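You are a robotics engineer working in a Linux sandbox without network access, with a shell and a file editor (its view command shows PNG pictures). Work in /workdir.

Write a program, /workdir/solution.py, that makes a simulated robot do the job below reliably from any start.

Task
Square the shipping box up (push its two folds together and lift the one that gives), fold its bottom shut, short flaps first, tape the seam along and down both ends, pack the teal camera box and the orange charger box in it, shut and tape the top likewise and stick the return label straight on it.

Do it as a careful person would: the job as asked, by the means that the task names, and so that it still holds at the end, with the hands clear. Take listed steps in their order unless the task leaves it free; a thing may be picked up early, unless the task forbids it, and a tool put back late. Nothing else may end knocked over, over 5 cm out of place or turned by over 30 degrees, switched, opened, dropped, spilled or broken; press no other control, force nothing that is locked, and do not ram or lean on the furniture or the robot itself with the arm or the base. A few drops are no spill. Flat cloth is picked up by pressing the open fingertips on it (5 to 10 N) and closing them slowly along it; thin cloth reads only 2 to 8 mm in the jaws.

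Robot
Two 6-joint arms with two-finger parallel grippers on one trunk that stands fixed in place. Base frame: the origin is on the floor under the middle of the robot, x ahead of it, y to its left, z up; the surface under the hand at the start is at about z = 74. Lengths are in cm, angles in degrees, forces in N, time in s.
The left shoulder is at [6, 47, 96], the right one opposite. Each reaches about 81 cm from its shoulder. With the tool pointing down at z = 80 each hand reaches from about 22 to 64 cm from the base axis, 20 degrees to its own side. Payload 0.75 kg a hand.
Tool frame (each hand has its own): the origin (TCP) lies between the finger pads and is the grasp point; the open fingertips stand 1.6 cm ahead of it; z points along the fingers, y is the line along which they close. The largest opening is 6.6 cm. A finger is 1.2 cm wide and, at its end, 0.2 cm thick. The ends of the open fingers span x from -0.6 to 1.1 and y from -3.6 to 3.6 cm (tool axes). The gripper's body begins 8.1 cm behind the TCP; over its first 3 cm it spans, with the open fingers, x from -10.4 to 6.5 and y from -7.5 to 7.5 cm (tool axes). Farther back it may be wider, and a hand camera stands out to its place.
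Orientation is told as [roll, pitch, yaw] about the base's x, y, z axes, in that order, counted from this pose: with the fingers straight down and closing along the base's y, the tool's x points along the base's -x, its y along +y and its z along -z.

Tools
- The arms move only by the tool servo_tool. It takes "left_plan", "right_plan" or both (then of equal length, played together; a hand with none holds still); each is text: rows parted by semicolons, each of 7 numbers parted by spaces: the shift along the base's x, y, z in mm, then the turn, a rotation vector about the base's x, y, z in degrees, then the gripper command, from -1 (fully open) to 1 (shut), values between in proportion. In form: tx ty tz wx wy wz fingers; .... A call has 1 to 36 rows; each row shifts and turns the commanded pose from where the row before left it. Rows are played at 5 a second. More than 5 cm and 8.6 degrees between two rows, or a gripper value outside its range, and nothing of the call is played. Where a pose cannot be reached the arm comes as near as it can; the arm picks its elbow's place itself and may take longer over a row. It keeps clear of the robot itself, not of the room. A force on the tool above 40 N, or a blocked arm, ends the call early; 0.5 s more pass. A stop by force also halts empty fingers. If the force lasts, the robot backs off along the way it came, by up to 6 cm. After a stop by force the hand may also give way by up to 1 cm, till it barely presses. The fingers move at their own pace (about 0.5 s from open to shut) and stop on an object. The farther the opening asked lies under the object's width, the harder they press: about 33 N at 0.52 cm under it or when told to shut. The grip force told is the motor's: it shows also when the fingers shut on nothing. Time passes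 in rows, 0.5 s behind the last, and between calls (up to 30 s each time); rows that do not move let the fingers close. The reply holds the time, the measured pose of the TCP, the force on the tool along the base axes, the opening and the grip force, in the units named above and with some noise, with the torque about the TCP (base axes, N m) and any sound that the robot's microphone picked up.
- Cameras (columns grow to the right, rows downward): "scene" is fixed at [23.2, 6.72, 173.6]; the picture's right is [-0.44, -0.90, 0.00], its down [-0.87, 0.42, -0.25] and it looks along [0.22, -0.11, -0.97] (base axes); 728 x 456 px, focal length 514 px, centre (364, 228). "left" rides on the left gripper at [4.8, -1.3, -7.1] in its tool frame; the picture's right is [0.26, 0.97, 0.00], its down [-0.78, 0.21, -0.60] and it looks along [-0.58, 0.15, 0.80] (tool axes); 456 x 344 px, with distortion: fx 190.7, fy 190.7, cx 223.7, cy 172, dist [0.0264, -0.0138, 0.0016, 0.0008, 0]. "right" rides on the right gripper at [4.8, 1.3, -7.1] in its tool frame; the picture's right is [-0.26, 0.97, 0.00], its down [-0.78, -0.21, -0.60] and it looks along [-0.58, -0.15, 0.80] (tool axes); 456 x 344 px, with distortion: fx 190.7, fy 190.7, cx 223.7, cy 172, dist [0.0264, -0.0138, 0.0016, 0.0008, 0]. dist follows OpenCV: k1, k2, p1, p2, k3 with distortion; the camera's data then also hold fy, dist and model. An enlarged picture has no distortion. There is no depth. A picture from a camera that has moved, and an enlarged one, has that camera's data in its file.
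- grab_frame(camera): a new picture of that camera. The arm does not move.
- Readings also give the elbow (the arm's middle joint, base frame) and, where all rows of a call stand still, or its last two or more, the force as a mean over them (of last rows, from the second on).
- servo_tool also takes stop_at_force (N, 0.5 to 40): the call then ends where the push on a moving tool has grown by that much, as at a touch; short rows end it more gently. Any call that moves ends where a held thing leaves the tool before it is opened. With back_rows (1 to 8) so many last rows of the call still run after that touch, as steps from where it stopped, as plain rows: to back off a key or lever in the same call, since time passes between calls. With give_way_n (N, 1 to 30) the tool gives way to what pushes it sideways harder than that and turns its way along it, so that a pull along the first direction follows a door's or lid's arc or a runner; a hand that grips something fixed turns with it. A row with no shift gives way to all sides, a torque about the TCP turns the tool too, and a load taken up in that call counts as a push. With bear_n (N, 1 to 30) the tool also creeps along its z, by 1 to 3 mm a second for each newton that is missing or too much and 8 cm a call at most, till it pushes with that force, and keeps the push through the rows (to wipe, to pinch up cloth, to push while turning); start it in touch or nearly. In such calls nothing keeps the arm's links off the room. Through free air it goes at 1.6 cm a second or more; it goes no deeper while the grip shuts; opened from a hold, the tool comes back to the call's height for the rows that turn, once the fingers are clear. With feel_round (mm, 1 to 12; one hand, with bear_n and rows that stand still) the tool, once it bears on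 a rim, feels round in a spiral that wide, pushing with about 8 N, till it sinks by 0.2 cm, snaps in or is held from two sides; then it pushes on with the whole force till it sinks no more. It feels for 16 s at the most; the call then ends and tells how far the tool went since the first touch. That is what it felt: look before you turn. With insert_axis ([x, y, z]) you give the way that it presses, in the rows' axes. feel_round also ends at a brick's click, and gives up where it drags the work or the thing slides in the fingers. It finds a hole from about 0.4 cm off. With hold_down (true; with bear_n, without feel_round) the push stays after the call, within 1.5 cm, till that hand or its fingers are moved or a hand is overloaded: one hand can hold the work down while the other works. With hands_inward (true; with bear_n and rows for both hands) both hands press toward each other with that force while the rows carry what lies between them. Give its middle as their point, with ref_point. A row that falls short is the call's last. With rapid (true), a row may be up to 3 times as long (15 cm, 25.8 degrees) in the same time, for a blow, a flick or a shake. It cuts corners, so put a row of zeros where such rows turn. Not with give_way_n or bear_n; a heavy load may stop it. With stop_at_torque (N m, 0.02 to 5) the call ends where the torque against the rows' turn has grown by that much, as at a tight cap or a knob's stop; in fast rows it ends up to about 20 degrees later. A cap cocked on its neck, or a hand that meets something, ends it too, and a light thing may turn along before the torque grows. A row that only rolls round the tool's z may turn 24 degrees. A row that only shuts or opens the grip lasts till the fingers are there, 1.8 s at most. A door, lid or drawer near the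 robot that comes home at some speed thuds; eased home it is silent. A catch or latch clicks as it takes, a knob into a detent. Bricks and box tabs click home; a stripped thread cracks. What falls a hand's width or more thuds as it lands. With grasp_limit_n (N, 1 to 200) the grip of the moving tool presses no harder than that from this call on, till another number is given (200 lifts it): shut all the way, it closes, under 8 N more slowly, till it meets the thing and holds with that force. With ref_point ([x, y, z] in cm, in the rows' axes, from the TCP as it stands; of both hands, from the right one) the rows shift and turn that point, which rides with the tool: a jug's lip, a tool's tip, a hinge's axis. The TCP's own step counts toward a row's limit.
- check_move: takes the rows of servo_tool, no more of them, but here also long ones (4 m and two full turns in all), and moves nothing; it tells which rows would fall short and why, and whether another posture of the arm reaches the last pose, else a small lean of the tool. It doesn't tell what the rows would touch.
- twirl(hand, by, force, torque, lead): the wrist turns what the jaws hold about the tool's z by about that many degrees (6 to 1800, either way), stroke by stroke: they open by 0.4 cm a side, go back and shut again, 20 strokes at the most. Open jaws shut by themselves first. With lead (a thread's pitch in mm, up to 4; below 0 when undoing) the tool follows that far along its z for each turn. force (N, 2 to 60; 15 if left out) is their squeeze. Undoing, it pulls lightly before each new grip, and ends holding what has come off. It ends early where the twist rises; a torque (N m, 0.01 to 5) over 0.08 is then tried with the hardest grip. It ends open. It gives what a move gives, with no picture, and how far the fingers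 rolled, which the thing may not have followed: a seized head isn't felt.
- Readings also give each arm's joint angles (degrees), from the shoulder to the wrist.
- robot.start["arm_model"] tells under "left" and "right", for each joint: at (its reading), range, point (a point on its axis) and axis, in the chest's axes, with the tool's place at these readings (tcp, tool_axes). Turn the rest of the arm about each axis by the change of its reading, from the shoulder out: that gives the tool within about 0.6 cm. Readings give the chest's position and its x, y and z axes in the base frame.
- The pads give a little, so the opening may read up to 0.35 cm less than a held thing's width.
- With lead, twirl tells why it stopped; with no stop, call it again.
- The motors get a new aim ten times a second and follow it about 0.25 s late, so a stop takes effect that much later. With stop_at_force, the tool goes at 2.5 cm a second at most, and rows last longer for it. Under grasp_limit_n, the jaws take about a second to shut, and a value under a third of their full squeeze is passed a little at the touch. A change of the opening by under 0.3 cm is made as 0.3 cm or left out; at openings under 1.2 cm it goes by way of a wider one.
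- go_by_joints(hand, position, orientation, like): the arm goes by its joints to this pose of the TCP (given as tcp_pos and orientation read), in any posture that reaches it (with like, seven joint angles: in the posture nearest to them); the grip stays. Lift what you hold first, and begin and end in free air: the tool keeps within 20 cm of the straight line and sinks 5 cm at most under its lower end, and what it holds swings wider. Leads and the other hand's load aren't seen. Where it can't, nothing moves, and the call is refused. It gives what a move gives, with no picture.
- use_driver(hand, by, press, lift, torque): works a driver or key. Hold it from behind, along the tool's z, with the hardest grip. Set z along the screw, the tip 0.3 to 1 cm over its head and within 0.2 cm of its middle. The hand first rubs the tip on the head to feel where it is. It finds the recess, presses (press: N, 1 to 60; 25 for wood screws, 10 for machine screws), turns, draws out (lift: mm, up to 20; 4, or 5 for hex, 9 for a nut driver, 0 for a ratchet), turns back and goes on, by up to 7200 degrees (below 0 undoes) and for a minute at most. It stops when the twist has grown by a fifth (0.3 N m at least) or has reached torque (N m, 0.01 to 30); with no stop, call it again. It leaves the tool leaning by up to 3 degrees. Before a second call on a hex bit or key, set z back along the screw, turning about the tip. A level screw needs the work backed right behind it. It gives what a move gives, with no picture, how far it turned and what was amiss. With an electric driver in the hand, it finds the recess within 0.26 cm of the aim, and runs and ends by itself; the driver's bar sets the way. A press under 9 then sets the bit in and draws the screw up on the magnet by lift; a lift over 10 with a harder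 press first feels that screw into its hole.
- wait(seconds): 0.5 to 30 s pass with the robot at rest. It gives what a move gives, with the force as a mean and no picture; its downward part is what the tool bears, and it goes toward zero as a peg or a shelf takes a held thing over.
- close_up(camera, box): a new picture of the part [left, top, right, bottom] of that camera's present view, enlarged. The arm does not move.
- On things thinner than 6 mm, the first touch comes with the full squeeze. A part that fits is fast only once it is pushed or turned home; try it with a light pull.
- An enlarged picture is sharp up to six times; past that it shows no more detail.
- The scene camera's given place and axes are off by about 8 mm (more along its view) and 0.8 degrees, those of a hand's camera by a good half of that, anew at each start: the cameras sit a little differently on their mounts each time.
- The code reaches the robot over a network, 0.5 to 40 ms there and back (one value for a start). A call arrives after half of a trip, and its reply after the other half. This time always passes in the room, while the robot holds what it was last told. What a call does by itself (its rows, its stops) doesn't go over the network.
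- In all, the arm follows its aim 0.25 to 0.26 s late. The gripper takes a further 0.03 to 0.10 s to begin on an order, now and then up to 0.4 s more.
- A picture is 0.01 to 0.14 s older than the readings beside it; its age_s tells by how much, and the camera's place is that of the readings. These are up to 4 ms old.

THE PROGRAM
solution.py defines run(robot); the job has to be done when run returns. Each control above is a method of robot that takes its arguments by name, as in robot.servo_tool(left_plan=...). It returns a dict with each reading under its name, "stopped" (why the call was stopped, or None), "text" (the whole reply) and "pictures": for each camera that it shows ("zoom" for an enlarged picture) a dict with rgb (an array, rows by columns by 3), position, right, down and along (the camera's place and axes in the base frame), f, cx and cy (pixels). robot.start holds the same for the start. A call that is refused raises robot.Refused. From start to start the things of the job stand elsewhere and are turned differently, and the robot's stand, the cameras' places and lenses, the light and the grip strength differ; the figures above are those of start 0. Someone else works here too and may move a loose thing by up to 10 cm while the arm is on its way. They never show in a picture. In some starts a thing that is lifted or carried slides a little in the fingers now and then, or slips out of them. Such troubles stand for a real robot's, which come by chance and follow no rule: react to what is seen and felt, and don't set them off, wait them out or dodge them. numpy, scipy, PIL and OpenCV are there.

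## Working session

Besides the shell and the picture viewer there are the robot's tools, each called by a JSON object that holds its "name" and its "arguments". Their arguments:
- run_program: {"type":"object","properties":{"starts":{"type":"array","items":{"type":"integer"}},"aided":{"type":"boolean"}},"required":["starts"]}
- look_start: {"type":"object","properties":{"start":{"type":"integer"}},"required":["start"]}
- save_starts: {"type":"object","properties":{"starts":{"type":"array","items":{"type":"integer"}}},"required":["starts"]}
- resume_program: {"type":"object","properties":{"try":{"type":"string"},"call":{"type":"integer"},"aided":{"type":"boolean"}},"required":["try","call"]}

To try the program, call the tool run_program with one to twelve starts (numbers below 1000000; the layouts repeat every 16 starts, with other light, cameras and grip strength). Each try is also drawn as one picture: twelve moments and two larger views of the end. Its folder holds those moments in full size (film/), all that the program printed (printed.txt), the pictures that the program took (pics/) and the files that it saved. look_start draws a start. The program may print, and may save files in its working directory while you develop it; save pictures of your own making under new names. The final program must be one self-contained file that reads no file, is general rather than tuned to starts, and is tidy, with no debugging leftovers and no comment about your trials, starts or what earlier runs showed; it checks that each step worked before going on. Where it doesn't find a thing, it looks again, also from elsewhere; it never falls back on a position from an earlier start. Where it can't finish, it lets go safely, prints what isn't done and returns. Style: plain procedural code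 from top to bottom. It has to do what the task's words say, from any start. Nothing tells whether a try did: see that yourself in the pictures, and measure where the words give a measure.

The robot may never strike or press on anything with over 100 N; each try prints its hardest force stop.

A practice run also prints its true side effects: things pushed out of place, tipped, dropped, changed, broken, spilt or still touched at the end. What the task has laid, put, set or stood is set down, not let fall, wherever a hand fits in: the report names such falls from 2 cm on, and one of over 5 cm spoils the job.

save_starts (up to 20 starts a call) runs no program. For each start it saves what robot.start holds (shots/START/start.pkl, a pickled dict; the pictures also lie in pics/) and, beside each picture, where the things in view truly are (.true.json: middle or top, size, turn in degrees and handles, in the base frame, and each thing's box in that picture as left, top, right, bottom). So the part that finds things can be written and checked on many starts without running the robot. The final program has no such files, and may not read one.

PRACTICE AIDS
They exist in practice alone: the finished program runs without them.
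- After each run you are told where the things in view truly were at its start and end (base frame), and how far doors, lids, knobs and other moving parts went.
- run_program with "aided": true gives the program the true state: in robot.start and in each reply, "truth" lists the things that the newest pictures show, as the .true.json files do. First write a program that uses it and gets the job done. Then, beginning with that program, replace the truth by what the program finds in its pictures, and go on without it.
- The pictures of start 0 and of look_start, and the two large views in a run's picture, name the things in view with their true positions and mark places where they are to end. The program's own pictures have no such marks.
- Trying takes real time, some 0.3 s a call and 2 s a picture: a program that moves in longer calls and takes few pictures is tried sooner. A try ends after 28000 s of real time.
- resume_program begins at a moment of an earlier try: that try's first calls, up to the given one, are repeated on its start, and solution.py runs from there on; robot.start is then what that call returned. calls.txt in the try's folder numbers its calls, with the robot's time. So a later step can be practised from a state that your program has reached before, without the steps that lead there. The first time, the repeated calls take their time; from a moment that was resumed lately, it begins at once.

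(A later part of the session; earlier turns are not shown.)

```bash
cd /workdir; sed -n 255,305p dev/steps.py; cat dev/see.py
```

```text
    tip = c + along * u + 8.2 * out + rim * Z + radius * (Z * cos(a) - out * sin(a)) + (.4 + off) * outer
    return at_tip(tip, axes), axes, None, -outer * (0 if off else np.interp(a, (-40, 0, 80, 90), (1, 2, 4, 10)))


def push_long_flap(hand, rest):
    """Push a long flap down from where it rests, and stay on it."""
    c, u, v = frame()
    at = lambda a, off=0.: on_long_flap(hand, c, u, S['box']['rim'], a, off)
    way = [at(a) for a in (*np.arange(rest, 85, 10), 90)]
    ready(**{hand: [(at(rest, 5)[0] + 5 * Z + 3 * SIDE[hand] * v, way[0][1]), *way]})
    move(**{hand: [(*at(rest, 4)[:2], SHUT), at(rest, 1)]}, step=1.5)
    for part in filter(None, (way[:4], way[4:])):
        move(**{hand: part}, step=.5)


def hold_seam():
    """Move the left fingertips onto the seam, where they hold both long flaps, and take the right hand away."""
    S['box']['flaps'] = (90, 90, 90, 90)
    c, u, v = frame()
    for _ in range(3):
        here, spot = S['goal']['left'][0], on_long_flap('left', c, u, S['box']['rim'], 90)[0] - 4.2 * v
        if abs((spot - here) @ v) > .7:
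            move(left=[(None, None, None, FREE), (here + 1.7 * Z,), (spot + 1.7 * Z,), (spot,), (None, None, None, -12 * Z)], step=.7)
            c, u, v = follow(BOX, 'scene')
    here = S['goal']['right'][0]
    move(right=[(None, None, None, FREE), (here + 2 * Z,), (here + 10 * Z - 8 * v,)], step=2)


def shut_bottom(to, yaw):
    """Crease and fold the long flaps of the light, empty box one after the other, while the other hand holds it."""
    angles = long_flaps()
    most = {hand: a for hand, a in dict(left=-5, right=38).items() if angles[hand] < a - 20}
    at = most and pinch_long_flaps(most, *((to, yaw) if len(most) == 2 else S['at'][BOX]))
    for hand in HANDS[::-1]:
        rest = angles[hand]
        if hand in most:
            rest = .55 * most[hand] + .45 * rest
            move(**{hand: [at(hand, a) for a in np.linspace(angles[hand], most[hand], 7)]}, step=.6, twist=4)
            move(**{hand: [at(hand, rest), *[(None, None, gap(4.5))] * 3, at(hand, rest, 7)]}, step=1.5, twist=5)
        push_long_flap(hand, rest)
    hold_seam()


def shut_top():
    """Fold the short flaps in, and the right long flap onto the one that the left hand holds; then the left long flap."""
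    angles = long_flaps()
    if angles['right'] < 35:
        fold_short_flaps(True)
    push_long_flap('right', angles['right'])
    if not parked('left'):
        pos, axes = S['goal']['left']
BOX, TEAL, ORANGE, LABEL, GUN = 'shipping box', 'teal camera box', 'orange charger box', 'return label', 'tape gun'
CAMERAS = ('scene', *HANDS)
SIZES = {TEAL: (11.5, 5, 4.2), ORANGE: (9, 5, 3.4)}
RADIUS = {BOX: 22, TEAL: 13, ORANGE: 13, LABEL: 14, GUN: 20}
ENOUGH = {BOX: .17, TEAL: .22, ORANGE: .22, LABEL: .22, GUN: .2}      # how clearly a thing's edges have to show
FOOTPRINTS = {LABEL: ((1.25, 0), (7, 6), 0), GUN: ((3.7, -1.1), 0, 5.4)}    # middle, half size and a round rim, in the thing's axes


# ---------------------------------------------------------------- where the things are

def shape_of(name):
    if name == BOX:
        return box_shape(**S['box'])
    if name in SIZES:
        length, width, height = S['size'][name]
        return shaped(slab((-length / 2, length / 2), (-width / 2, width / 2), (0, height)))
    return label_feeder() if name == LABEL else tape_gun()


def frame(name=BOX):
    """A thing's place on the table, its own level x axis, and the level axis to the right of that."""
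    c, yaw = S['at'][name]
    return c, heading(yaw), heading(yaw - 90)


def middle_of(name):
    c, u, _ = frame(name)
    if name != BOX:
        return c + 4 * Z
    return c + .8 * S['box']['rim'] * Z if S['box']['rim'] else c + 8 * (Z * sin(S['box']['wall']) - u * cos(S['box']['wall']))


def apart(points, name):
    """How far these points are from a thing's footprint; below zero inside it."""
    c, u, v = frame(name)
    middle, half, rim = FOOTPRINTS.get(name) or (0, np.array(S['size'][name][:2]) / 2, 0)
    beyond = np.abs((points - c) @ np.column_stack([u, v]) - middle) - half
    return np.linalg.norm(np.maximum(beyond, 0), axis=-1) + np.minimum(beyond.max(-1), 0) - rim


def table_shade(shot):
    if 'shade' not in shot:
        seen = colours(shot, np.array([44, 0, S['table']]) + grid(45, 1.5))
        wood = seen[np.abs(seen[:, 1] - .4) < .2]
        shot['shade'] = np.median(wood, axis=0) if len(wood) else np.array([5, .38, 0])
    return shot['shade']


def coloured(name, shots):
    """A test that tells at which places the top of a small box would show its colour, or the white of glare."""
    def test(places):
        tops = places[:, None] + grid(1.4, 1.4) + S['size'][name][2] * Z
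        votes = np.zeros(len(places), bool)
        for shot in shots:
            light, red, _ = np.moveaxis(colours(shot, tops) - table_shade(shot), -1, 0)
            votes |= (red < -.4 if name == TEAL else (red > .15) | (red > -.45) & (light > .2)).sum(1) >= 3
        others = [other for other in (LABEL, TEAL, ORANGE) if other != name and other in S['found']]
        return votes & np.all([places[:, 0] < S['foot'](places[:, 1])] + [apart(places, other) > 1.5 for other in others], axis=0)
    return test


def read_walls(shots, c, yaw):
    """Set the walls' angle that suits the pictures best; gives the box's place with it."""
    slides = np.arange(-5, 5.1, .25)[:, None] * heading(yaw)
    angles = [a for a in S['box']['wall'] + np.arange(-20, 20.1, 2) if a > 2]
    fits = np.array([sum(match(shots, shape, c, yaw, level, slides)[0] for level in (1, 2))
                     for a in angles for shape in [box_shape(**dict(S['box'], wall=a))]])
    i, j = np.unravel_index(fits.argmax(), fits.shape)
    S['box']['wall'] = angles[i]
    return c + slides[j]


def read_flap(shots, c, yaw, k):
    """Set the angle of a flap that suits best what the box's other edges leave unexplained."""
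    box = S['box']
    faces = box_faces(**box)
    others = faces[:4 + k] + faces[5 + k:]
    shots = [without(shot, shaped(faces, others), c, yaw) for shot in shots]

    def fit(flaps):
        faces = box_faces(**dict(box, flaps=flaps))
        shape = shaped(faces, faces[4 + k:5 + k])
        likely = 3 * np.exp(-((flaps[k] - box['flaps'][k]) / 20) ** 2)
        return likely + sum(match(shots, shape, c, yaw, level)[2][0] for level in (1, 2))
    box['flaps'] = max(((*box['flaps'][:k], a, *box['flaps'][k + 1:]) for a in range(-111, 150 if k % 2 else 105, 3)), key=fit)


def find(name, shots, reach, turns, flaps=None):
    """Look for a thing in these pictures, near where it should be; tells whether it shows clearly.

    With flaps, the angles of the box's walls and of these of its flaps are read, too."""
    before = dict(S['box'])
    for wall in (before['wall'], *((65, 115) if before['rim'] else (5, 40, 80)))[:1 if flaps is None else 9]:
        S['box'] = dict(before, wall=wall)
        c, yaw, clear, seen = locate(shots, shape_of(name), *S['at'][name], reach, turns, coloured(name, shots) if name in SIZES else None)
        if flaps is not None:
            for _ in range(2):
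                c, yaw, *_ = locate(shots, shape_of(name), read_walls(shots, c, yaw), yaw, 1, 4)
            for k in flaps:
                if k % 2 == 0 or max(S['box']['flaps'][::2]) < 35:
                    read_flap(shots, c, yaw, k)
            c, yaw, clear, seen = locate(shots, shape_of(name), c, yaw, 1, 2)
        if clear > ENOUGH[name] and seen * len(shots) > .55:
            S['at'][name] = c, yaw
            S['found'].add(name)
            return True
    S['box'] = before
    return False


def views(point, radius, cameras, free):
    """Ever more pictures of a place: by these cameras, by the others, then by the free hands from other places."""
    shots = []
    for k, group in enumerate((cameras, [camera for camera in CAMERAS if camera not in cameras], ('scene', *free), ('scene', *free))):
        for hand in free * (k > 1):
            peer(hand, point, (HOME, INWARD)[k - 2])
        if set(group) & set(free):
            call('wait', seconds=.5)
        shots += filter(None, [look(camera, point, radius + 4 * k) for camera in group])
        if group and shots:
            yield shots


def see(name, cameras=('scene',), free=(), reach=11.5, turns=25, flaps=None):
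    """Find a thing anew; those of the cameras that ride on free hands are first turned toward it."""
    point = middle_of(name)
    for hand in free:
        if hand in cameras:
            peer(hand, point)
    for k, shots in enumerate(views(point, RADIUS[name], cameras, free)):
        if find(name, shots, reach + 2 * k, min(turns * (1 + k), max(turns, 90)), flaps):
            return frame(name)
    raise Amiss('the %s is not to be seen' % name)


def see_box(free=HANDS):
    """Find the box and how its walls and flaps stand; the flap that a hand is holding down is taken to be shut."""
    flaps = (2,) if not S['box']['rim'] else (0, 2, 1, 3) if free == HANDS else (0,)
    return see(BOX, ('scene', *free), free, flaps=flaps)


def still_there(name, *cameras):
    """Make sure that a thing has not been moved while the arms were on their way."""
    c, yaw = S['at'][name]
    shots = list(filter(None, [look(camera, middle_of(name), RADIUS[name]) for camera in cameras or ('scene',)]))
    if shots:
        here, _, clear, seen = locate(shots, shape_of(name), c, yaw, 1.5, 4)
        if clear > ENOUGH[name] and np.linalg.norm(here - c) < (1.3 if name == BOX else .7) or seen * len(shots) < .4:
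            return
        if name in SIZES or find(name, shots, 11.5, 25) and np.linalg.norm(S['at'][name][0] - c) > 1.3:
            raise Amiss('the %s has been moved' % name)
        S['at'][name] = c, yaw


def table_edge(shots, c, out):
    """How far along this direction from the base axis the table is seen to reach, from c on."""
    offsets = np.arange(2, 45, .3)
    points = c + offsets[:, None, None] * out + np.arange(-20, 20.1)[:, None] * np.cross(out, Z)
    woody = np.hstack([np.exp(-(((colours(shot, points) - table_shade(shot)) / [.7, .14, .1]) ** 2).sum(-1)) for shot in shots])
    last = np.cumsum(np.nansum(woody - .3, axis=1) - .1).argmax()
    step = np.nansum(woody[:-4] - woody[4:], axis=1) * (np.abs(offsets[2:-2] - offsets[last]) < 6)
    return c @ out + offsets[step.argmax() + 2 if step.max() > 10 else last]


def survey():
    """Learn the cameras' and the arms' errors, and find the table, the flat box, the small boxes and the label."""
    earlier = calibrate()
    plane = np.linalg.lstsq(S['leaflet'] * [0, 1, 1] + X, S['leaflet'][:, 0], rcond=None)[0]
    S.update(table=74., found=set(), size=dict(SIZES), box=dict(rim=None, wall=3.2, flaps=FLAT),
             foot=np.poly1d([plane[1], plane[0] + 74 * plane[2]]))
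    left, middle = np.array([46, 18, 74.]), np.array([45, -11, 74.])
    S['at'] = {BOX: (middle, 90), LABEL: (left + 12 * X, 0), TEAL: (left - 5 * X, 0), ORANGE: (left - 7 * X, 0),
               GUN: (np.array([47, -51, 74.]), 10)}
    peer('left', left)
    peer('right', middle)
    call('wait', seconds=.5)
    shots = list(filter(None, [look(*view) for view in (('scene', left, 27), ('left', left, 29), ('scene', middle, 27), ('right', middle, 29))]))
    for name, reach, turns in ((BOX, 18, 35), (LABEL, 20, 40), (TEAL, 24, 90), (ORANGE, 24, 90)):
        if not find(name, shots, reach, turns):
            see(name, CAMERAS, HANDS, reach, turns)
    S['near'], S['far left'] = -table_edge(shots, np.array([40, 0, 74.]), -X), table_edge(shots, left + 6 * X, Y)
    nudges = (grid(.45, .15)[:, None] + np.arange(-1.3, 1.31, .1)[:, None] * Z).reshape(-1, 3)
    best = {name: nudges[match(shots + earlier, shape_of(name), *S['at'][name], 2, nudges)[2].argmax()] for name in S['found']}
    S['table'] += np.median([nudge[2] for nudge in best.values()])
    for name, (c, yaw) in S['at'].items():
        S['at'][name] = np.append((c + best.get(name, 0))[:2], S['table']), yaw


def follow(name, *cameras):
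    """Take up a small shift of a thing that the hands are working on, if the pictures show it."""
    shots = list(filter(None, [look(camera, middle_of(name), RADIUS[name]) for camera in cameras]))
    if shots:
        find(name, shots, 3, 6)
    return frame(name)
```

```bash
cd /workdir; cat dev/vision.py dev/fit.py
```

```text
LEAFLET = np.array([72., -12., 87.])        # the back of the table, where the leaflet stands
FACING = np.array([-.81, 0, .59])
VIEWS = ((40, 12, 118, -165), (34, 44, 114, 75), (42, 42, 112, -105), (42, 0, 104, 30), (38, 8, 96, -150), (38, 16, 96, 0))


# ---------------------------------------------------------------- cameras

def turned(vector):
    return Rotation.from_rotvec(vector, degrees=True).as_matrix()


def camera_of(picture):
    return np.array(picture['position'], float), np.column_stack([picture['right'], picture['down'], picture['along']])


def placed(shot, offset, mount):
    """A camera's true place and axes, given the errors of its arm's joint readings and of its mount."""
    eye, axes = shot['told']
    eye, axes = eye + axes @ mount[:3], axes @ turned(mount[3:])
    if shot['camera'] == 'scene':
        return eye, axes
    true, read = (chain(shot['camera'], shot['arms'][shot['camera']][0] + error)[2:] for error in (offset, 0))
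    m = true[1] @ read[1].T
    return true[0] + m @ (eye - read[0]), m @ axes


def project(shot, points):
    """The pixels and the depths of these points."""
    d = (points - shot['eye']) @ shot['axes']
    return d[..., :2] / np.maximum(d[..., 2:], 1.) * shot['f'] + shot['middle'], d[..., 2]


def rays(shot, pixels):
    return np.column_stack([(pixels - shot['middle']) / shot['f'], np.ones(len(pixels))]) @ shot['axes'].T


def as_shot(camera, picture, told):
    shot = dict(camera=camera, told=told, rgb=picture['rgb'], f=picture['f'], middle=np.array([picture['cx'], picture['cy']]) - .5)
    shot['arms'] = {hand: (joints(hand) - S['offset'][hand], S['now'][hand + '_width']) for hand in HANDS}
    shot['eye'], shot['axes'] = placed(shot, S['offset'].get(camera), S['mount'][camera])
    return shot


def look(camera, point, radius):
    """An enlarged picture of what lies within radius of this point; None where the camera doesn't face it."""
    whole = S['cameras'][camera]
    eye, axes = camera_of(whole)
    if camera in HANDS:
        (pos, m), (first_pos, first_m) = reading(camera), reading(camera, S['first'])
        eye, axes = pos + m @ first_m.T @ (eye - first_pos), m @ first_m.T @ axes
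    pixel, depth = project(as_shot(camera, whole, (eye, axes)), point)
    size = np.array(whole['rgb'].shape[1::-1])
    if depth < 5 or (pixel < 0).any() or (pixel > size).any():
        return None
    half = size * np.clip(radius * whole['f'] / depth / size[1], 1 / 12, .5)
    pixel = np.clip(pixel, half, size - half)
    picture = call('close_up', camera=camera, box=[int(k) for k in np.round([*(pixel - half), *(pixel + half)])])['pictures']['zoom']
    return dict(as_shot(camera, picture, camera_of(picture)), scale=picture['f'] / depth)


def aimed(way, roll, aside=12):
    """Tool axes that put what lies this way into the part of the hand's picture that is clear of the fingers."""
    return turn(way, roll) @ tool(way, y=Z) @ turn(Y, aside)


def peer(hand, point, vantage=HOME):
    """From high up, turn a hand's camera toward this point."""
    park(hand)
    now = S['joints'][hand]
    wrist = chain(hand, np.append(vantage, now[3:]))[0][3]
    choices = [q for roll in range(0, 360, 20) for axes in [aimed(point - wrist, roll, 4)]
               for q in solve(hand, wrist + WRIST * axes[:, 2], axes) if slack(q) > 8]
    q = min(choices, key=lambda q: np.abs(q - now).sum() + 100 * (q[4] * now[4] < 0 or abs(q[3] - now[3]) > 100))
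    swing(hand, q)
    glide(**{hand: q})


# ---------------------------------------------------------------- calibration

def on_leaflet(shot, size=(880, 640), scale=10):
    """The picture in grey, the picture as if taken square to the leaflet, and the mapping from the second to the first."""
    across = unit(np.cross(Z, FACING))
    down = np.cross(across, FACING)
    lens = np.array([[shot['f'], 0, shot['middle'][0]], [0, shot['f'], shot['middle'][1]], [0, 0, 1]])
    corner = LEAFLET - (across * size[0] + down * size[1]) / 2 / scale
    mapping = lens @ shot['axes'].T @ np.column_stack([across / scale, down / scale, corner - shot['eye']])
    grey = cv2.cvtColor(shot['rgb'], cv2.COLOR_RGB2GRAY)
    return grey, cv2.warpPerspective(grey, mapping, size, flags=cv2.INTER_CUBIC | cv2.WARP_INVERSE_MAP), mapping


def detail(grey):
    smooth = cv2.GaussianBlur(grey.astype(np.float32), (0, 0), 1)
    fine = smooth - cv2.GaussianBlur(smooth, (0, 0), 6)
    return np.clip(128 + 50 * fine / np.sqrt(cv2.GaussianBlur(fine * fine, (0, 0), 10) + 20), 0, 255).astype(np.uint8)


def match_leaflet(shots):
    """Find the same points of the leaflet in the pictures: gives the best picture and (other, its pixels, the other's)."""
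    greys, flats, mappings = zip(*map(on_leaflet, shots))
    features = [cv2.SIFT_create(1500).detectAndCompute(flat, None) for flat in flats]

    def pair(i, j):
        if i == j or min(len(features[i][0]), len(features[j][0])) < 20:
            return None, []
        good = [a for a, b in cv2.BFMatcher().knnMatch(features[i][1], features[j][1], 2) if a.distance < .8 * b.distance]
        if len(good) < 20:
            return None, []
        here = np.float32([features[i][0][k.queryIdx].pt for k in good])
        mapping, fits = cv2.findHomography(here, np.float32([features[j][0][k.trainIdx].pt for k in good]), cv2.RANSAC, 2.5)
        return mapping, here[fits[:, 0] > 0]
    richest = sorted((i for i, shot in enumerate(shots) if shot['camera'] in HANDS), key=lambda i: -len(features[i][0]))[:4]
    pairs = {i: [pair(i, j) for j in range(len(shots))] for i in richest}
    best = max(pairs, key=lambda i: sum(len(points) ** .5 for _, points in pairs[i]))
    sharp, matches = detail(flats[best]), []
    for j, (mapping, points) in enumerate(pairs[best]):
        if len(points) < 20:
            continue
        mapping = mappings[j] @ mapping
        inside = cv2.fillConvexPoly(np.zeros_like(sharp), cv2.convexHull(points.astype(np.int32)), 1)
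        corners = cv2.goodFeaturesToTrack(sharp, 300, .05, 10, mask=inside, blockSize=7)
        if corners is None or len(corners) < 30:
            continue
        for _ in range(2):
            other = detail(cv2.warpPerspective(greys[j], mapping, sharp.shape[::-1], flags=cv2.INTER_CUBIC | cv2.WARP_INVERSE_MAP))
            moved = cv2.calcOpticalFlowPyrLK(sharp, other, corners, None, winSize=(21, 21), maxLevel=1)[0]
            change, fits = cv2.findHomography(corners, moved, cv2.RANSAC, .8)
            mapping = mapping if change is None else mapping @ change
        kept = corners[fits[:, 0] > 0]
        if len(kept) >= max(30, .4 * len(corners)):
            kept = kept[np.linspace(0, len(kept) - 1, 30).astype(int)]
            matches.append((shots[j], *(cv2.perspectiveTransform(kept, m)[:, 0].astype(float) for m in (mappings[best], mapping))))
    return shots[best], matches


def adjust(first, matches):
    """The errors of the joints' zero points and of the cameras' mounts that make the pictures agree.

    Gives them, with the points seen on the leaflet and the misfit in pixels."""
    shots, cameras = [first] + [match[0] for match in matches], (*HANDS, 'scene')
    spread = np.array([[1.5, 1, 1, 4, 4, 4]] * 2 + [[.3, .3, .7, .4, .4, .4]] * 2 + [[.6, .6, 1.4, .6, .6, .6], [20, 1, 1, 1, 1, 1]]
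                      + [[.08, .08, .08, .15, .15, .2]] * len(shots))

    def misfits(scaled):
        errors = scaled.reshape(-1, 6) * spread
        seen = []
        for shot, play in zip(shots, errors[6:]):
            k = cameras.index(shot['camera'])
            eye, axes = placed(shot, errors[k] + play, errors[2 + k])
            seen.append(dict(shot, eye=eye, axes=axes))
        shift, swing_, tilt = errors[5, :3]
        normal = FACING + swing_ * Y + tilt * np.cross(Y, FACING)
        ways = rays(seen[0], np.concatenate([match[1] for match in matches]))
        points = seen[0]['eye'] + ways * ((LEAFLET + shift * X - seen[0]['eye']) @ normal / (ways @ normal))[:, None]
        return np.array([project(shot, part)[0] - match[2] for shot, part, match in zip(seen[1:], np.split(points, len(matches)), matches)]), points
    scaled = optimize.least_squares(lambda k: np.append(k, misfits(k)[0] / .08), np.zeros(spread.size), method='lm', xtol=1e-4, ftol=1e-4).x
    errors, (misfit, points) = scaled.reshape(-1, 6) * spread, misfits(scaled)
    return dict(zip(HANDS, errors[:2])), dict(zip(cameras, errors[2:5])), points, misfit.std()


def calibrate():
    """Look at the leaflet from many postures, and learn from that where the hands and the cameras truly are."""
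    def facing(hand, x, y, z, roll):
        tip = np.array([x, SIDE[hand] * y, z])
        axes = aimed(LEAFLET - tip, SIDE[hand] * roll)
        return solve(hand, at_tip(tip, axes), axes)[0]
    park(*HANDS)
    shots = [look('scene', LEAFLET, 27)]
    for views in (VIEWS, VIEWS[::-1]):
        for k, (left, right) in enumerate(zip(views, views[::-1])):
            glide(left=facing('left', *left), right=facing('right', *right))
            call('wait', seconds=.5)
            shots += [look(camera, LEAFLET, 27) for camera in (*HANDS, 'scene')[:3 if views != VIEWS and k % 2 else 2]]
        park(*HANDS)
        first, matches = match_leaflet([shot for shot in shots if shot])
        cameras = [first['camera']] + [match[0]['camera'] for match in matches]
        if 'scene' in cameras and min(map(cameras.count, HANDS)) >= 5:
            offsets, mounts, points, misfit = adjust(first, matches)
            if misfit < .6:
                S['offset'], S['mount'], S['leaflet'] = offsets, mounts, points
                for hand in HANDS:
                    S['joints'][hand] = S['joints'][hand] + offsets[hand]
                    S['goal'][hand] = chain(hand, S['joints'][hand])[2:]
                return [dict(shot, **dict(zip(('eye', 'axes'), placed(shot, offsets.get(shot['camera']), mounts[shot['camera']]))))
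                        for shot in shots if shot]
    raise Amiss('the leaflet cannot be made out')
TOLERANCES = (.8, .35, .12)                 # how far from its place an edge still counts, from coarse to fine
SLOPES = 16
FLAT = (0, 0, 0, 0)


# ---------------------------------------------------------------- finding things by their edges

def arms_in(shot):
    """Which pixels the arms cover."""
    covered = np.zeros(shot['rgb'].shape[:2], np.uint8)
    for hand, (q, width) in shot['arms'].items():
        points, _, tcp, axes = chain(hand, q + S['offset'][hand])
        links = [(points[0], points[2], 6, 5), (points[2], points[3], 5, 4.5), (points[3], tcp - 11 * axes[:, 2], 4.5, 4)]
        parts = [((0, side * (width / 2 + .2), TIP), (0, side * (width / 2 + 1.8), -7), .7, 2.2) for side in (1, -1)]
        parts += [((0, -7, -9.5), (0, 7, -9.5), 2.5, 2.5), ((-8.5, 0, -9.5), (5, 0, -8.5), 3, 2.5)]
        for a, b, first, last in links + [(tcp + axes @ a, tcp + axes @ b, *radii) for a, b, *radii in parts]:
            for pixel, depth, radius in zip(*project(shot, np.linspace(a, b, 16)), np.linspace(first, last, 16)):
                if depth > radius + 1:
                    cv2.circle(covered, tuple(map(int, pixel)), int(radius * shot['f'] / depth), 1, -1)
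    covered[[0, -1]] = covered[:, [0, -1]] = 1
    return covered > 0


def prepare(shot):
    """Work out how clearly an edge of each slope passes each pixel, for each tolerance."""
    if 'edges' in shot:
        return
    red, green, blue = np.moveaxis(np.log(shot['rgb'].astype(np.float32) + 15), -1, 0)
    layers = shot['layers'] = np.dstack([(red + green + blue) / 3, red - blue, green - (red + blue) / 2])
    y, x = np.mgrid[-9:10, -9:10]
    strengths = []
    for k in range(SLOPES):
        a = 180 * k / SLOPES
        along, across = x * cos(a) + y * sin(a), y * cos(a) - x * sin(a)
        kernel = across * np.exp(-across ** 2 / 2.4 - along ** 2 / 28)
        strengths.append(np.linalg.norm(cv2.filter2D(layers, -1, kernel / np.abs(kernel).sum()), axis=2))
    shot['covered'], shot['edges'] = arms_in(shot), np.zeros((len(TOLERANCES), *np.shape(strengths)), np.float32)
    grain = np.median(strengths[0][~shot['covered']]) if not shot['covered'].all() else 1.
    for k, strength in enumerate(strengths):
        clear = np.maximum(strength - .7 * strengths[k - SLOPES // 2], 0)
        clear = (clear / (clear + max(4 * grain, .012)) * ~shot['covered']).astype(np.float32)
        for level, tolerance in enumerate(TOLERANCES):
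            size = tolerance * shot['scale']
            wide = cv2.GaussianBlur(cv2.dilate(clear, np.ones((2 * int(.7 * size) + 1,) * 2)), (0, 0), .6 * size)
            shot['edges'][level, k] = (wide - cv2.blur(wide, (int(4 * shot['scale']) + 1,) * 2)) * ~shot['covered']


def pixels_of(shot, points):
    """Rows and columns; what lies outside the picture falls on its rim, which counts as covered."""
    return np.moveaxis(np.clip(np.round(project(shot, points)[0][..., ::-1]), 0, np.array(shot['rgb'].shape[:2]) - 1).astype(int), -1, 0)


def colours(shot, points):
    """Brightness, redness and greenness at these points, on a log scale; nan where they aren't in view."""
    prepare(shot)
    y, x = pixels_of(shot, points)
    return np.where(shot['covered'][y, x, None], np.nan, shot['layers'][y, x])


def outline(faces):
    """Points along the rims of these flat faces, each with the way that its rim runs."""
    starts = np.concatenate(faces)
    runs = np.concatenate([np.roll(face, -1, 0) for face in faces]) - starts
    lengths = np.linalg.norm(runs, axis=1)
    counts = np.maximum(np.round(lengths / .9), 1).astype(int)
    rim = np.repeat(np.arange(len(runs)), counts)
    points = starts[rim] + runs[rim] * np.concatenate([(np.arange(count) + .5) / count for count in counts])[:, None]
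    once = np.unique(np.round(points, 1), axis=0, return_index=True)[1]
    return points[once], (runs / lengths[:, None])[rim[once]]


def in_sight(points, screens, eye):
    """Which points none of the screens hides from this eye."""
    corners, into = screens
    here, there = (points - corners) @ into, (eye - corners) @ into
    behind = here[..., 2] * np.sign(there[..., 2]) < -.1
    crossing = here + (there - here) * (here[..., 2:] / (here[..., 2:] - there[..., 2:] + 1e-9))
    return ~(behind & (np.abs(crossing[..., 0] - .5) < .505) & (np.abs(crossing[..., 1] - .5) < .505)).any(0)


def match(shots, shape, c, yaw, level, shifts=np.zeros((1, 3))):
    """How well a shape at c with this yaw meets the pictures' edges at each shift: the mean, the part in view and the sum."""
    screens, points, ways = shape
    m, score, seen, count = turn(Z, yaw), 0., 0., 1e-9
    for shot in shots:
        prepare(shot)
        free = in_sight(points, screens, (shot['eye'] - c) @ m)
        here = c + points[free] @ m.T
        run = project(shot, here + .1 * ways[free] @ m.T)[0] - project(shot, here)[0]
        slopes = np.round(np.arctan2(run[:, 1], run[:, 0]) * SLOPES / np.pi).astype(int) % SLOPES
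        weights = np.minimum(np.linalg.norm(run, axis=1) * 10 / shot['scale'], 1)
        y, x = pixels_of(shot, here + shifts[:, None])
        usable = ~shot['covered'][y, x] * weights
        score, seen, count = score + (shot['edges'][level, slopes, y, x] * usable).sum(1), seen + usable.sum(1), count + weights.sum()
    return score / (.75 * seen + .25 * count), seen / count, score - .05 * seen


def without(shot, shape, c, yaw):
    """The picture with the edges of this shape covered up."""
    screens, points, _ = shape
    m, known = turn(Z, yaw), np.zeros(shot['covered'].shape, np.uint8)
    for pixel in project(shot, c + points[in_sight(points, screens, (shot['eye'] - c) @ m)] @ m.T)[0]:
        cv2.circle(known, tuple(map(int, np.clip(pixel, -99, 9999))), round(.55 * shot['scale']), 1, -1)
    return dict(shot, covered=shot['covered'] | (known > 0))


def grid(reach, step):
    ticks = np.arange(-round(reach / step), round(reach / step) + 1) * step
    return np.array([(x, y, 0) for x in ticks for y in ticks if math.hypot(x, y) < reach + step / 2])


def locate(shots, shape, c, yaw, reach, turns, allowed=None):
    """Where a shape stands, within reach of c and so many degrees of yaw: (c, yaw, how clearly it shows, the part in view)."""
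    per_cm = math.degrees(1 / np.linalg.norm(shape[1][:, :2], axis=1).max())

    def search(c, yaw, level, reach, turns):
        step = 1.25 * TOLERANCES[level]
        shifts, yaws = grid(reach, step), yaw + np.linspace(-turns, turns, 2 * round(turns / per_cm / step / 1.3) + 1)
        table = np.array([match(shots, shape, c, a, level, shifts)[0] for a in yaws])
        if allowed and not level:
            table -= ~allowed(c + shifts)
        while True:
            i, j = np.unravel_index(table.argmax(), table.shape)
            yield c + shifts[j], yaws[i], table[i, j]
            table[np.ix_(np.abs(yaws - yaws[i]) < 2 * per_cm, np.linalg.norm(shifts - shifts[j], axis=1) < 2)] = -1
    rough = search(c, yaw, 0, reach, turns)
    better = sorted((next(search(*next(rough)[:2], 1, 1.3, 1.2 * per_cm)) for _ in range(10)), key=lambda found: -found[2])
    c, yaw, _ = max((next(search(*found[:2], 2, .6, .6 * per_cm)) for found in better[:3]), key=lambda found: found[2])
    score, seen, _ = match(shots, shape, c, yaw, 2)
    return c, yaw, score[0], seen[0]


# ---------------------------------------------------------------- the things' shapes

def shaped(faces, marks=None):
    """A shape: its four-cornered faces as screens, each a corner and the mapping into its axes, and the outline of its marks."""
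    quads = np.reshape(faces, (-1, 4, 3))
    a, b = quads[:, 1] - quads[:, 0], quads[:, 3] - quads[:, 0]
    normals = np.cross(a, b)
    screens = quads[:, :1], np.linalg.inv(np.stack([a, b, normals / np.linalg.norm(normals, axis=1, keepdims=True)], axis=1))
    return (screens, *outline(faces if marks is None else marks))


def slab(x, y, z):
    """The top and the sides of a block that spans these ranges."""
    top = np.array([(x[0], y[0], z[1]), (x[1], y[0], z[1]), (x[1], y[1], z[1]), (x[0], y[1], z[1])], float)
    low = top - (z[1] - z[0]) * Z
    return [top] + [np.array([top[k - 1], top[k], low[k], low[k - 1]]) for k in range(4)]


def disc(x, y, z, radius):
    return np.array([(x + radius * cos(a), y + radius * sin(a), z) for a in np.arange(0, 360, 55 / radius)])


def carton(wall, near=FLAT, far=FLAT):
    """The box as it lies along x on its front wall: the walls from that one round by +x, then their flaps toward +y and -y."""
    side = 16.1 * (Z * sin(wall) - X * cos(wall))
    corners = np.array([-11.05 * X, 11.05 * X, 11.05 * X + side, -11.05 * X + side]) + .25 * Z
    ends = list(zip(corners, np.roll(corners, -1, 0)))
    faces = [np.array([a + 5.1 * Y, b + 5.1 * Y, b - 5.1 * Y, a - 5.1 * Y]) for a, b in ends]
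    for out, angles in ((Y, near), (-Y, far)):
        for (a, b), angle in zip(ends, angles):
            along = unit(b - a)
            a, b, leaf = a + .3 * along + 5.1 * out, b - .3 * along + 5.1 * out, 8 * (out * cos(angle) + np.cross(along, Y) * sin(angle))
            faces.append(np.array([a, b, b + leaf, a + leaf]))
    return faces


def box_faces(rim, wall, flaps):
    """The box's faces as it lies (rim None) or as it stands, about its middle, with its upper rim so high."""
    if rim is None:
        return carton(wall, flaps)
    faces = carton(wall, flaps)[:12 if rim > 15 else 8]
    return [(face - np.mean(faces[:4], (0, 1))) @ turn(X, 90).T + (rim - 5) * Z for face in faces]


def label_feeder():
    """The label, along x from its free end, on top of its feeder."""
    return shaped(slab((-5.7, 5.7), (-3.8, 3.8), (0, 7.55))[:1] + slab((-2.4, 8.2), (-5.9, 5.9), (0, 7.5)))


def tape_gun():
    """The gun as it lies on its side, its nose toward x."""
    handle = slab((-15.2, -2), (-3.2, -.2), (0, 3))[0]
    return shaped([], [disc(3.7, 1.1, 5.4, 5.4), disc(3.7, 1.1, 5.5, 3.7), disc(14.1, -4.9, 5.6, 1.2), handle])


def box_shape(rim, wall, flaps):
    """The box's shape; on the shaded walls of the standing box, the crease of a flap that isn't bent hardly shows and is left out."""
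    faces = box_faces(rim, wall, flaps)
    screens, points, ways = shaped(faces)
    shown = np.ones(len(points), bool)
    for face, angle in zip(faces[4:], (*flaps, *FLAT)):
        if rim and abs(angle) < 25:
            shown &= np.linalg.norm(np.cross(points - face[0], unit(face[1] - face[0])), axis=1) > .1
    return screens, points[shown], ways[shown]
```

```bash
cd /workdir; cat build.py s l t d dry.py
```

```text
#!/usr/bin/env python3
"""build.py exp.py [try tag]  -> solution.py = libs + dbg + exp ; prints try and call for resume_program"""
import sys,re,pickle,glob,os
exp=open(sys.argv[1]).read(); res='None'
if len(sys.argv)>2:
    d=sorted(glob.glob(f'runs/{sys.argv[2]}*'))[0]; f=os.path.abspath(f"{d}/state_{sys.argv[3] if len(sys.argv)>3 else 'end'}.pkl")
    print('RESUME',d.split('/')[1],'call',pickle.load(open(f,'rb'))[1]['n']); res=repr(f)
libs=re.search(r'#LIBS (.*)',exp); libs=libs.group(1).split() if libs else ['core','vision','fit','see','steps','job']
open('solution.py','w').write("\n\n".join(open(f'dev/{l}.py').read() for l in libs+['dbg'])+'\nRESUME='+res+'\nRESUME_AT='+repr(sys.argv[3] if len(sys.argv)>3 else None)+'\n'+exp)
compile(open('solution.py').read(),'solution.py','exec')
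#!/bin/bash
# s RUN [n] : short logs
for d in /workdir/runs/$1*; do echo "== $(basename $d)"; cat $d/log.txt $d/printed.txt | grep -vE "room|^\[[0-9]{2}\] saw|saw (teal|orange|return).* [0-9]+ q=0.[3-9]|^File|^mark|^real|^table" | sed 's/shipping //; s/ tilt=/ t/; s/ yaw=/ y/; s/ w[KR]=[0-9]*//g; s/(the readings.*//' | cut -c1-${3:-135} | tail -${2:-12}; done
#!/bin/bash
for d in /workdir/runs/$1*; do echo "== $(basename $d)"; cut -c1-${2:-200} $d/log.txt | tail -n +${3:-1}; tail -12 $d/printed.txt; done
#!/usr/bin/env python3
"""t RUN from to : trace of calls"""
import sys,json,glob,numpy as np
d=sorted(glob.glob(f'/workdir/runs/{sys.argv[1]}*'))[0]; a,b=int(sys.argv[2]),int(sys.argv[3]); hands=sys.argv[4] if len(sys.argv)>4 else 'lr'
f=lambda v,n=1:' '.join(f'{x:.{n}f}' for x in v); last={}
for l in open(d+'/data.jsonl'):
    j=json.loads(l)
    if a<=j['n']<=b:
        r=j['r']; s=f"{j['n']} {j['by'].split('/')[-1][-22:]}"
        for h in ('left','right'):
            if h[0] in hands and (j['goal'][h],j['push'][h],r[h+'_width'])!=last.get(h):
                s+=f" |{h[0].upper()} p={f(j['pose'][h])} e={f(np.array(j['pose'][h])-j['goal'][h][0])} F={f(r[h+'_contact_force'],0)} w={r[h+'_width']}"
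            last[h]=(j['goal'][h],j['push'][h],r[h+'_width'])
        T={t['name']:t for t in r.get('truth',[])}; ab={'left':'L','right':'R','front':'F','back':'K','wall':'w','top':'t','bottom':'b','flap':''}
        t=T.get('shipping box'); x=(f"{f(t['centre'])} y{t['yaw']:.0f} t{t['tilt']} " if t else '')+' '.join(sorted(''.join(ab[w] for w in n.split()[2:])[::-1]+f"={t['now']:.0f}" for n,t in T.items() if 'now' in t and abs(t['now'])>=1.5 and 'back wall' not in n and 'right wall' not in n))
        if 'red tape gun' in T and 'g' in hands: t=T['red tape gun']; x+=f" G {f(t['centre'])} y{t['yaw']:.0f} t{t['tilt']}"
        print(s,r.get('heard') or '','||'+x if x!=last.get('x') else ''); last['x']=x
#!/bin/bash
cd /workdir; python3 dry.py "$@" | sed 's/drag_flat: L table [-0-9.]*;//; s/let_go: L table [-0-9.]*;//; s/push_folds: L table [-0-9.]*;//; s/fold_short_flaps: . other arm [12][.0-9]*;\?//g; s/  */ /g; s/^\(== [0-9]* t=[0-9]*\).*/\1/' | tr '\n' ' ' | sed 's/==/\n/g'; echo
#!/usr/bin/env python3
"""dry.py START... : kinematic dry run of solution.py (no physics)"""
import sys,os,pickle,json,copy,shutil,glob,numpy as np
from scipy.spatial.transform import Rotation as Rot
EDGE={0:(23,47.5,64),1:(32.7,42.6,75),2:(27.8,42,68),3:(27.5,50,68),4:(28,47,68),5:(27.5,52,68),6:(22.5,46,60),7:(27.6,42.5,68),8:(22,36.5,64),9:(22,47.6,56.3),10:(22.3,57,60),11:(27.5,45,68),12:(27,47,68),13:(31,45,70),14:(27,52,66),15:(22,47,60)}
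FLATS={0:(41.5,-11.5,-90),1:(53.3,-15.1,-111),2:(46.9,-13.6,-74),3:(41.5,0,-70),4:(43.8,-8.9,-76),5:(45.8,-1.1,-107),6:(46.6,-10,-110),7:(51.6,-14.7,-86),8:(41.5,-21.5,-90),9:(36.7,-11.5,-85),10:(36.7,-3.7,-82),11:(46.4,-8.8,-97),12:(42.8,-7.9,-67),13:(49.8,-10.5,-94),14:(45.2,-8.2,-76),15:(39.2,-9.6,-105)}
GUNS={0:(44.5,-50.5,10),1:(53,-53.4,11),2:(48,-60.4,-7),3:(49.7,-45.2,17),4:(46.2,-54.1,12),5:(48.9,-42.8,-9),6:(43.8,-51.4,-3),7:(49.4,-52.8,5),8:(44.5,-60.5,10),9:(44.9,-47.1,1),10:(43.5,-44,10),11:(48,-52,0),12:(50.7,-53.4,19),13:(52,-52,5),14:(48.1,-48.6,-3),15:(45,-48.9,29)}
H=('left','right')
G=np.array([[x,y,z] for x in(-10.4,-5,0,6.5) for y in(-2,2) for z in(-8.1,-11.1)]+[[x,y,z] for x in(-2,2) for y in(-7.5,-4,4,7.5) for z in(-8.1,-11.1)]+[[0,0,-15],[0,0,-20],[0,0,-4],[0,0,0]])
def dry(st):
    d=f'/tmp/dry_start{st}'; shutil.rmtree(d,ignore_errors=True); os.makedirs(d)
    start=pickle.load(open(f'/workdir/shots/{st%16}/start.pkl','rb'))
    T=json.load(open(f'/workdir/shots/{st%16}/pics/000_scene.true.json')); T={t['name']:t for t in (T if isinstance(T,list) else T['things'])}
    os.chdir(d); ns={}; exec(compile(open('/workdir/solution.py').read(),'solution.py','exec'),ns); S=ns['S']; ns['RESUME']=None
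    W={}
    class R:
        class Refused(Exception): pass
        def __init__(s): s.start=start; s.q=None; s.t=0; s.w={h:6.6 for h in H}
        def setup(s):
            if s.q is None: s.q={h:np.delete(np.array(S['now'][h+'_joint angles'],float),2) for h in H}; s.p={h:copy.deepcopy(S['aim'][h]) for h in H}
            s.at=ns['where']()
        def warn(s,k,m):
            k=(s.at,k); W[k]=min(W.get(k,99),m)
        def pts(s,h):
            P,_,t,m=ns['chain'](h,s.q[h]); return t+G@m.T, np.linspace(P[2],P[3],7), t+np.array([[0,k*(s.w[h]/2+e),z] for k in(1,-1) for e,z in((.2,1.6),(1.5,-3))])@m.T
        def chk(s,h):
            g,f,tips=s.pts(h); g2,f2,_=s.pts('left' if h=='right' else 'right'); h=h[0].upper()
            if g[:-2,2].min()<74.8: s.warn(h+' table',g[:-2,2].min()-74)
            a=np.vstack([g,f])
            if ((a[:,0]<17.8)&(a[:,2]<83)).any(): s.warn(h+' body',a[a[:,2]<83,0].min())
            dd=np.linalg.norm(a[:,None]-np.vstack([g2,f2])[None],axis=-1).min()
            if dd<2: s.warn(h+' other arm',dd)
            if a[:,1].min()<min(-66,GUNS[st%16][1]-16) and h=='R': s.warn('R wall',a[:,1].min())
            if 'at' not in S: return
            a=np.vstack([a,tips]); z=a[:,2]-74
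            dd=(S['foot'](a[:,1])+.73*z-a[:,0])[z<22]
            if len(dd) and dd.min()<1: s.warn(h+' leaflet',dd.min())
            for n,top in ((ns['LABEL'],7.6),(ns['GUN'],5.6),(ns['TEAL'],4.2),(ns['ORANGE'],3.4)):
                if n==ns['GUN'] and ('gun' in s.at or 'tape' in s.at) or n==ns['LABEL'] and 'take_label' in s.at: continue
                if n in ns['SIZES'] and ('move_item' in s.at or S['at'][n][0][2]>74.3): continue
                dd=np.hypot(np.maximum(ns['apart'](a,n),0),np.maximum(z-top,0)).min()
                if n==ns['LABEL']:
                    c,u,v=ns['frame'](n); b=(a-c)@np.column_stack([u,v,[0,0,1]])
                    ds=np.minimum(np.linalg.norm(np.maximum(np.abs(b-[2.9,0,3.75])-[5.3,5.9,3.75],0),axis=1),np.linalg.norm(np.maximum(np.abs(b-[0,0,7.5])-[5.7,3.8,.2],0),axis=1)+.5); dd=ds.min()
                    if dd<.8 and os.environ.get('V'): c,u,v=ns['frame'](); print(s.at,h,((a[ds.argmin()]-c)@np.column_stack([u,v,[0,0,1]])).round(1),round(dd,1))
                if dd<.8: s.warn(h+' '+n.split()[0 if n in ns['SIZES'] else 1],dd)
        def reply(s,text=''):
            r={'clock':s.t,'heard':'rip','stopped':None,'text':text}
            for h in H:
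                _,_,p,m=ns['chain'](h,s.q[h]); F=np.zeros(3)
                r.update({h+'_tcp_pos':p.tolist(),h+'_orientation':Rot.from_matrix(m@ns['DOWN']).as_euler('xyz',degrees=True).tolist(),h+'_contact_force':F.tolist(),h+'_wrist_torque':[0,0,0],h+'_width':s.w[h],h+'_grasp_force':30,h+'_joint angles':np.insert(s.q[h],2,0).tolist()})
            return r
        def servo_tool(s,**k):
            s.setup(); rows={h:np.array([[float(x) for x in r.split()] for r in k[h+'_plan'].split(';')]) for h in H if h+'_plan' in k}
            for i in range(len(list(rows.values())[0])):
                s.t+=.2
                for h,r in rows.items():
                    p,m=s.p[h]; s.p[h]=(p+r[i,:3]/10,Rot.from_rotvec(r[i,3:6],degrees=True).as_matrix()@m); s.w[h]=3.3*(1-r[i,6])
                    q=ns['solve'](h,*s.p[h],s.q[h])
                    if q is None or min((q-ns['LOWEST']).min(),(ns['HIGHEST']-q).min())<0: s.warn(h+' LIMIT'+('' if q is None else str(np.argmin(np.minimum(q-ns['LOWEST'],ns['HIGHEST']-q)))),ns['slack'](q))
                    if q is not None:
                        if np.abs(q-s.q[h]).max()>35: s.warn(h+' fast',-np.abs(q-s.q[h]).max())
                        s.q[h]=q
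                    s.chk(h)
            s.t+=.5; return s.reply()
        def go_by_joints(s,hand,position,orientation,like):
            s.setup(); m=Rot.from_euler('xyz',orientation,degrees=True).as_matrix()@ns['DOWN']; s.p[hand]=(np.array(position),m)
            s.q[hand]=ns['solve'](hand,np.array(position),m,np.delete(np.array(like),2)); s.t+=2; return s.reply()
        def wait(s,seconds): s.setup(); s.t+=seconds; return s.reply()
        def close_up(s,camera,box): return {}
    def survey():
        P=lambda x,y,*_:np.array([x,y,74.]); e,l,f=EDGE[st%16]; tt=lambda n,a=0:(P(*T[n]['centre']),T[n]['yaw']+a)
        S.update(table=74.,found=set(),size=dict(ns['SIZES']),box=dict(rim=None,wall=3.2,flaps=(0,0,0,0)),foot=np.poly1d([0,f]),near=e); S['far left']=l
        S['at']={ns['BOX']:(P(*FLATS[st%16]),FLATS[st%16][2]+180),ns['GUN']:(P(*GUNS[st%16]),GUNS[st%16][2]),ns['LABEL']:tt(ns['LABEL'],90),ns['TEAL']:tt(ns['TEAL']),ns['ORANGE']:tt(ns['ORANGE'])}
        ns['park'](*H)
    ns['JOB']=((survey,''),)+ns['JOB'][1:]; ns['survey']=survey
    def views(*a): yield []
    ns['views']=views; ns['find']=lambda *a:(S['box'].update(wall=np.float64(S['box']['wall'])),True)[1]; ns['still_there']=lambda *a:None; ns['follow']=lambda n,*a:ns['frame'](n); ns['mark']=lambda *a:None
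    ns['touch']=lambda h,way=-ns['Z'],reach=4,step=.25:(ns['shift'](h,way*1.2),S['goal'][h][0])[1]
    ns['pinch']=lambda h,*a:ns['set_grip'](h,1.)
    ns['call']=ns['_call']
    exec(os.environ.get('PRE',''),ns)
    r=R(); _i=ns['init']; ns['init']=lambda rb:(_i(rb),r.setup()); ns['run'](r)
    L=open('log.txt').read().split('\n'); print('==',st,'t=%d'%r.t,' |'.join(l[6:] for l in L if l.startswith('  room')))
    print(''.join('  '+l[:200]+'\n' for l in L if l and not l.startswith(('  room','table','real'))),end='')
    by={}
    for (at,k),m in W.items(): k=(at if os.environ.get('V') else at.split(':')[0],k); by[k]=min(by.get(k,99),m)
    if by: print('   '+'; '.join(f"{at}: {k} {m:.1f}" for (at,k),m in by.items()))
for a in sys.argv[1:]: dry(int(a))
```

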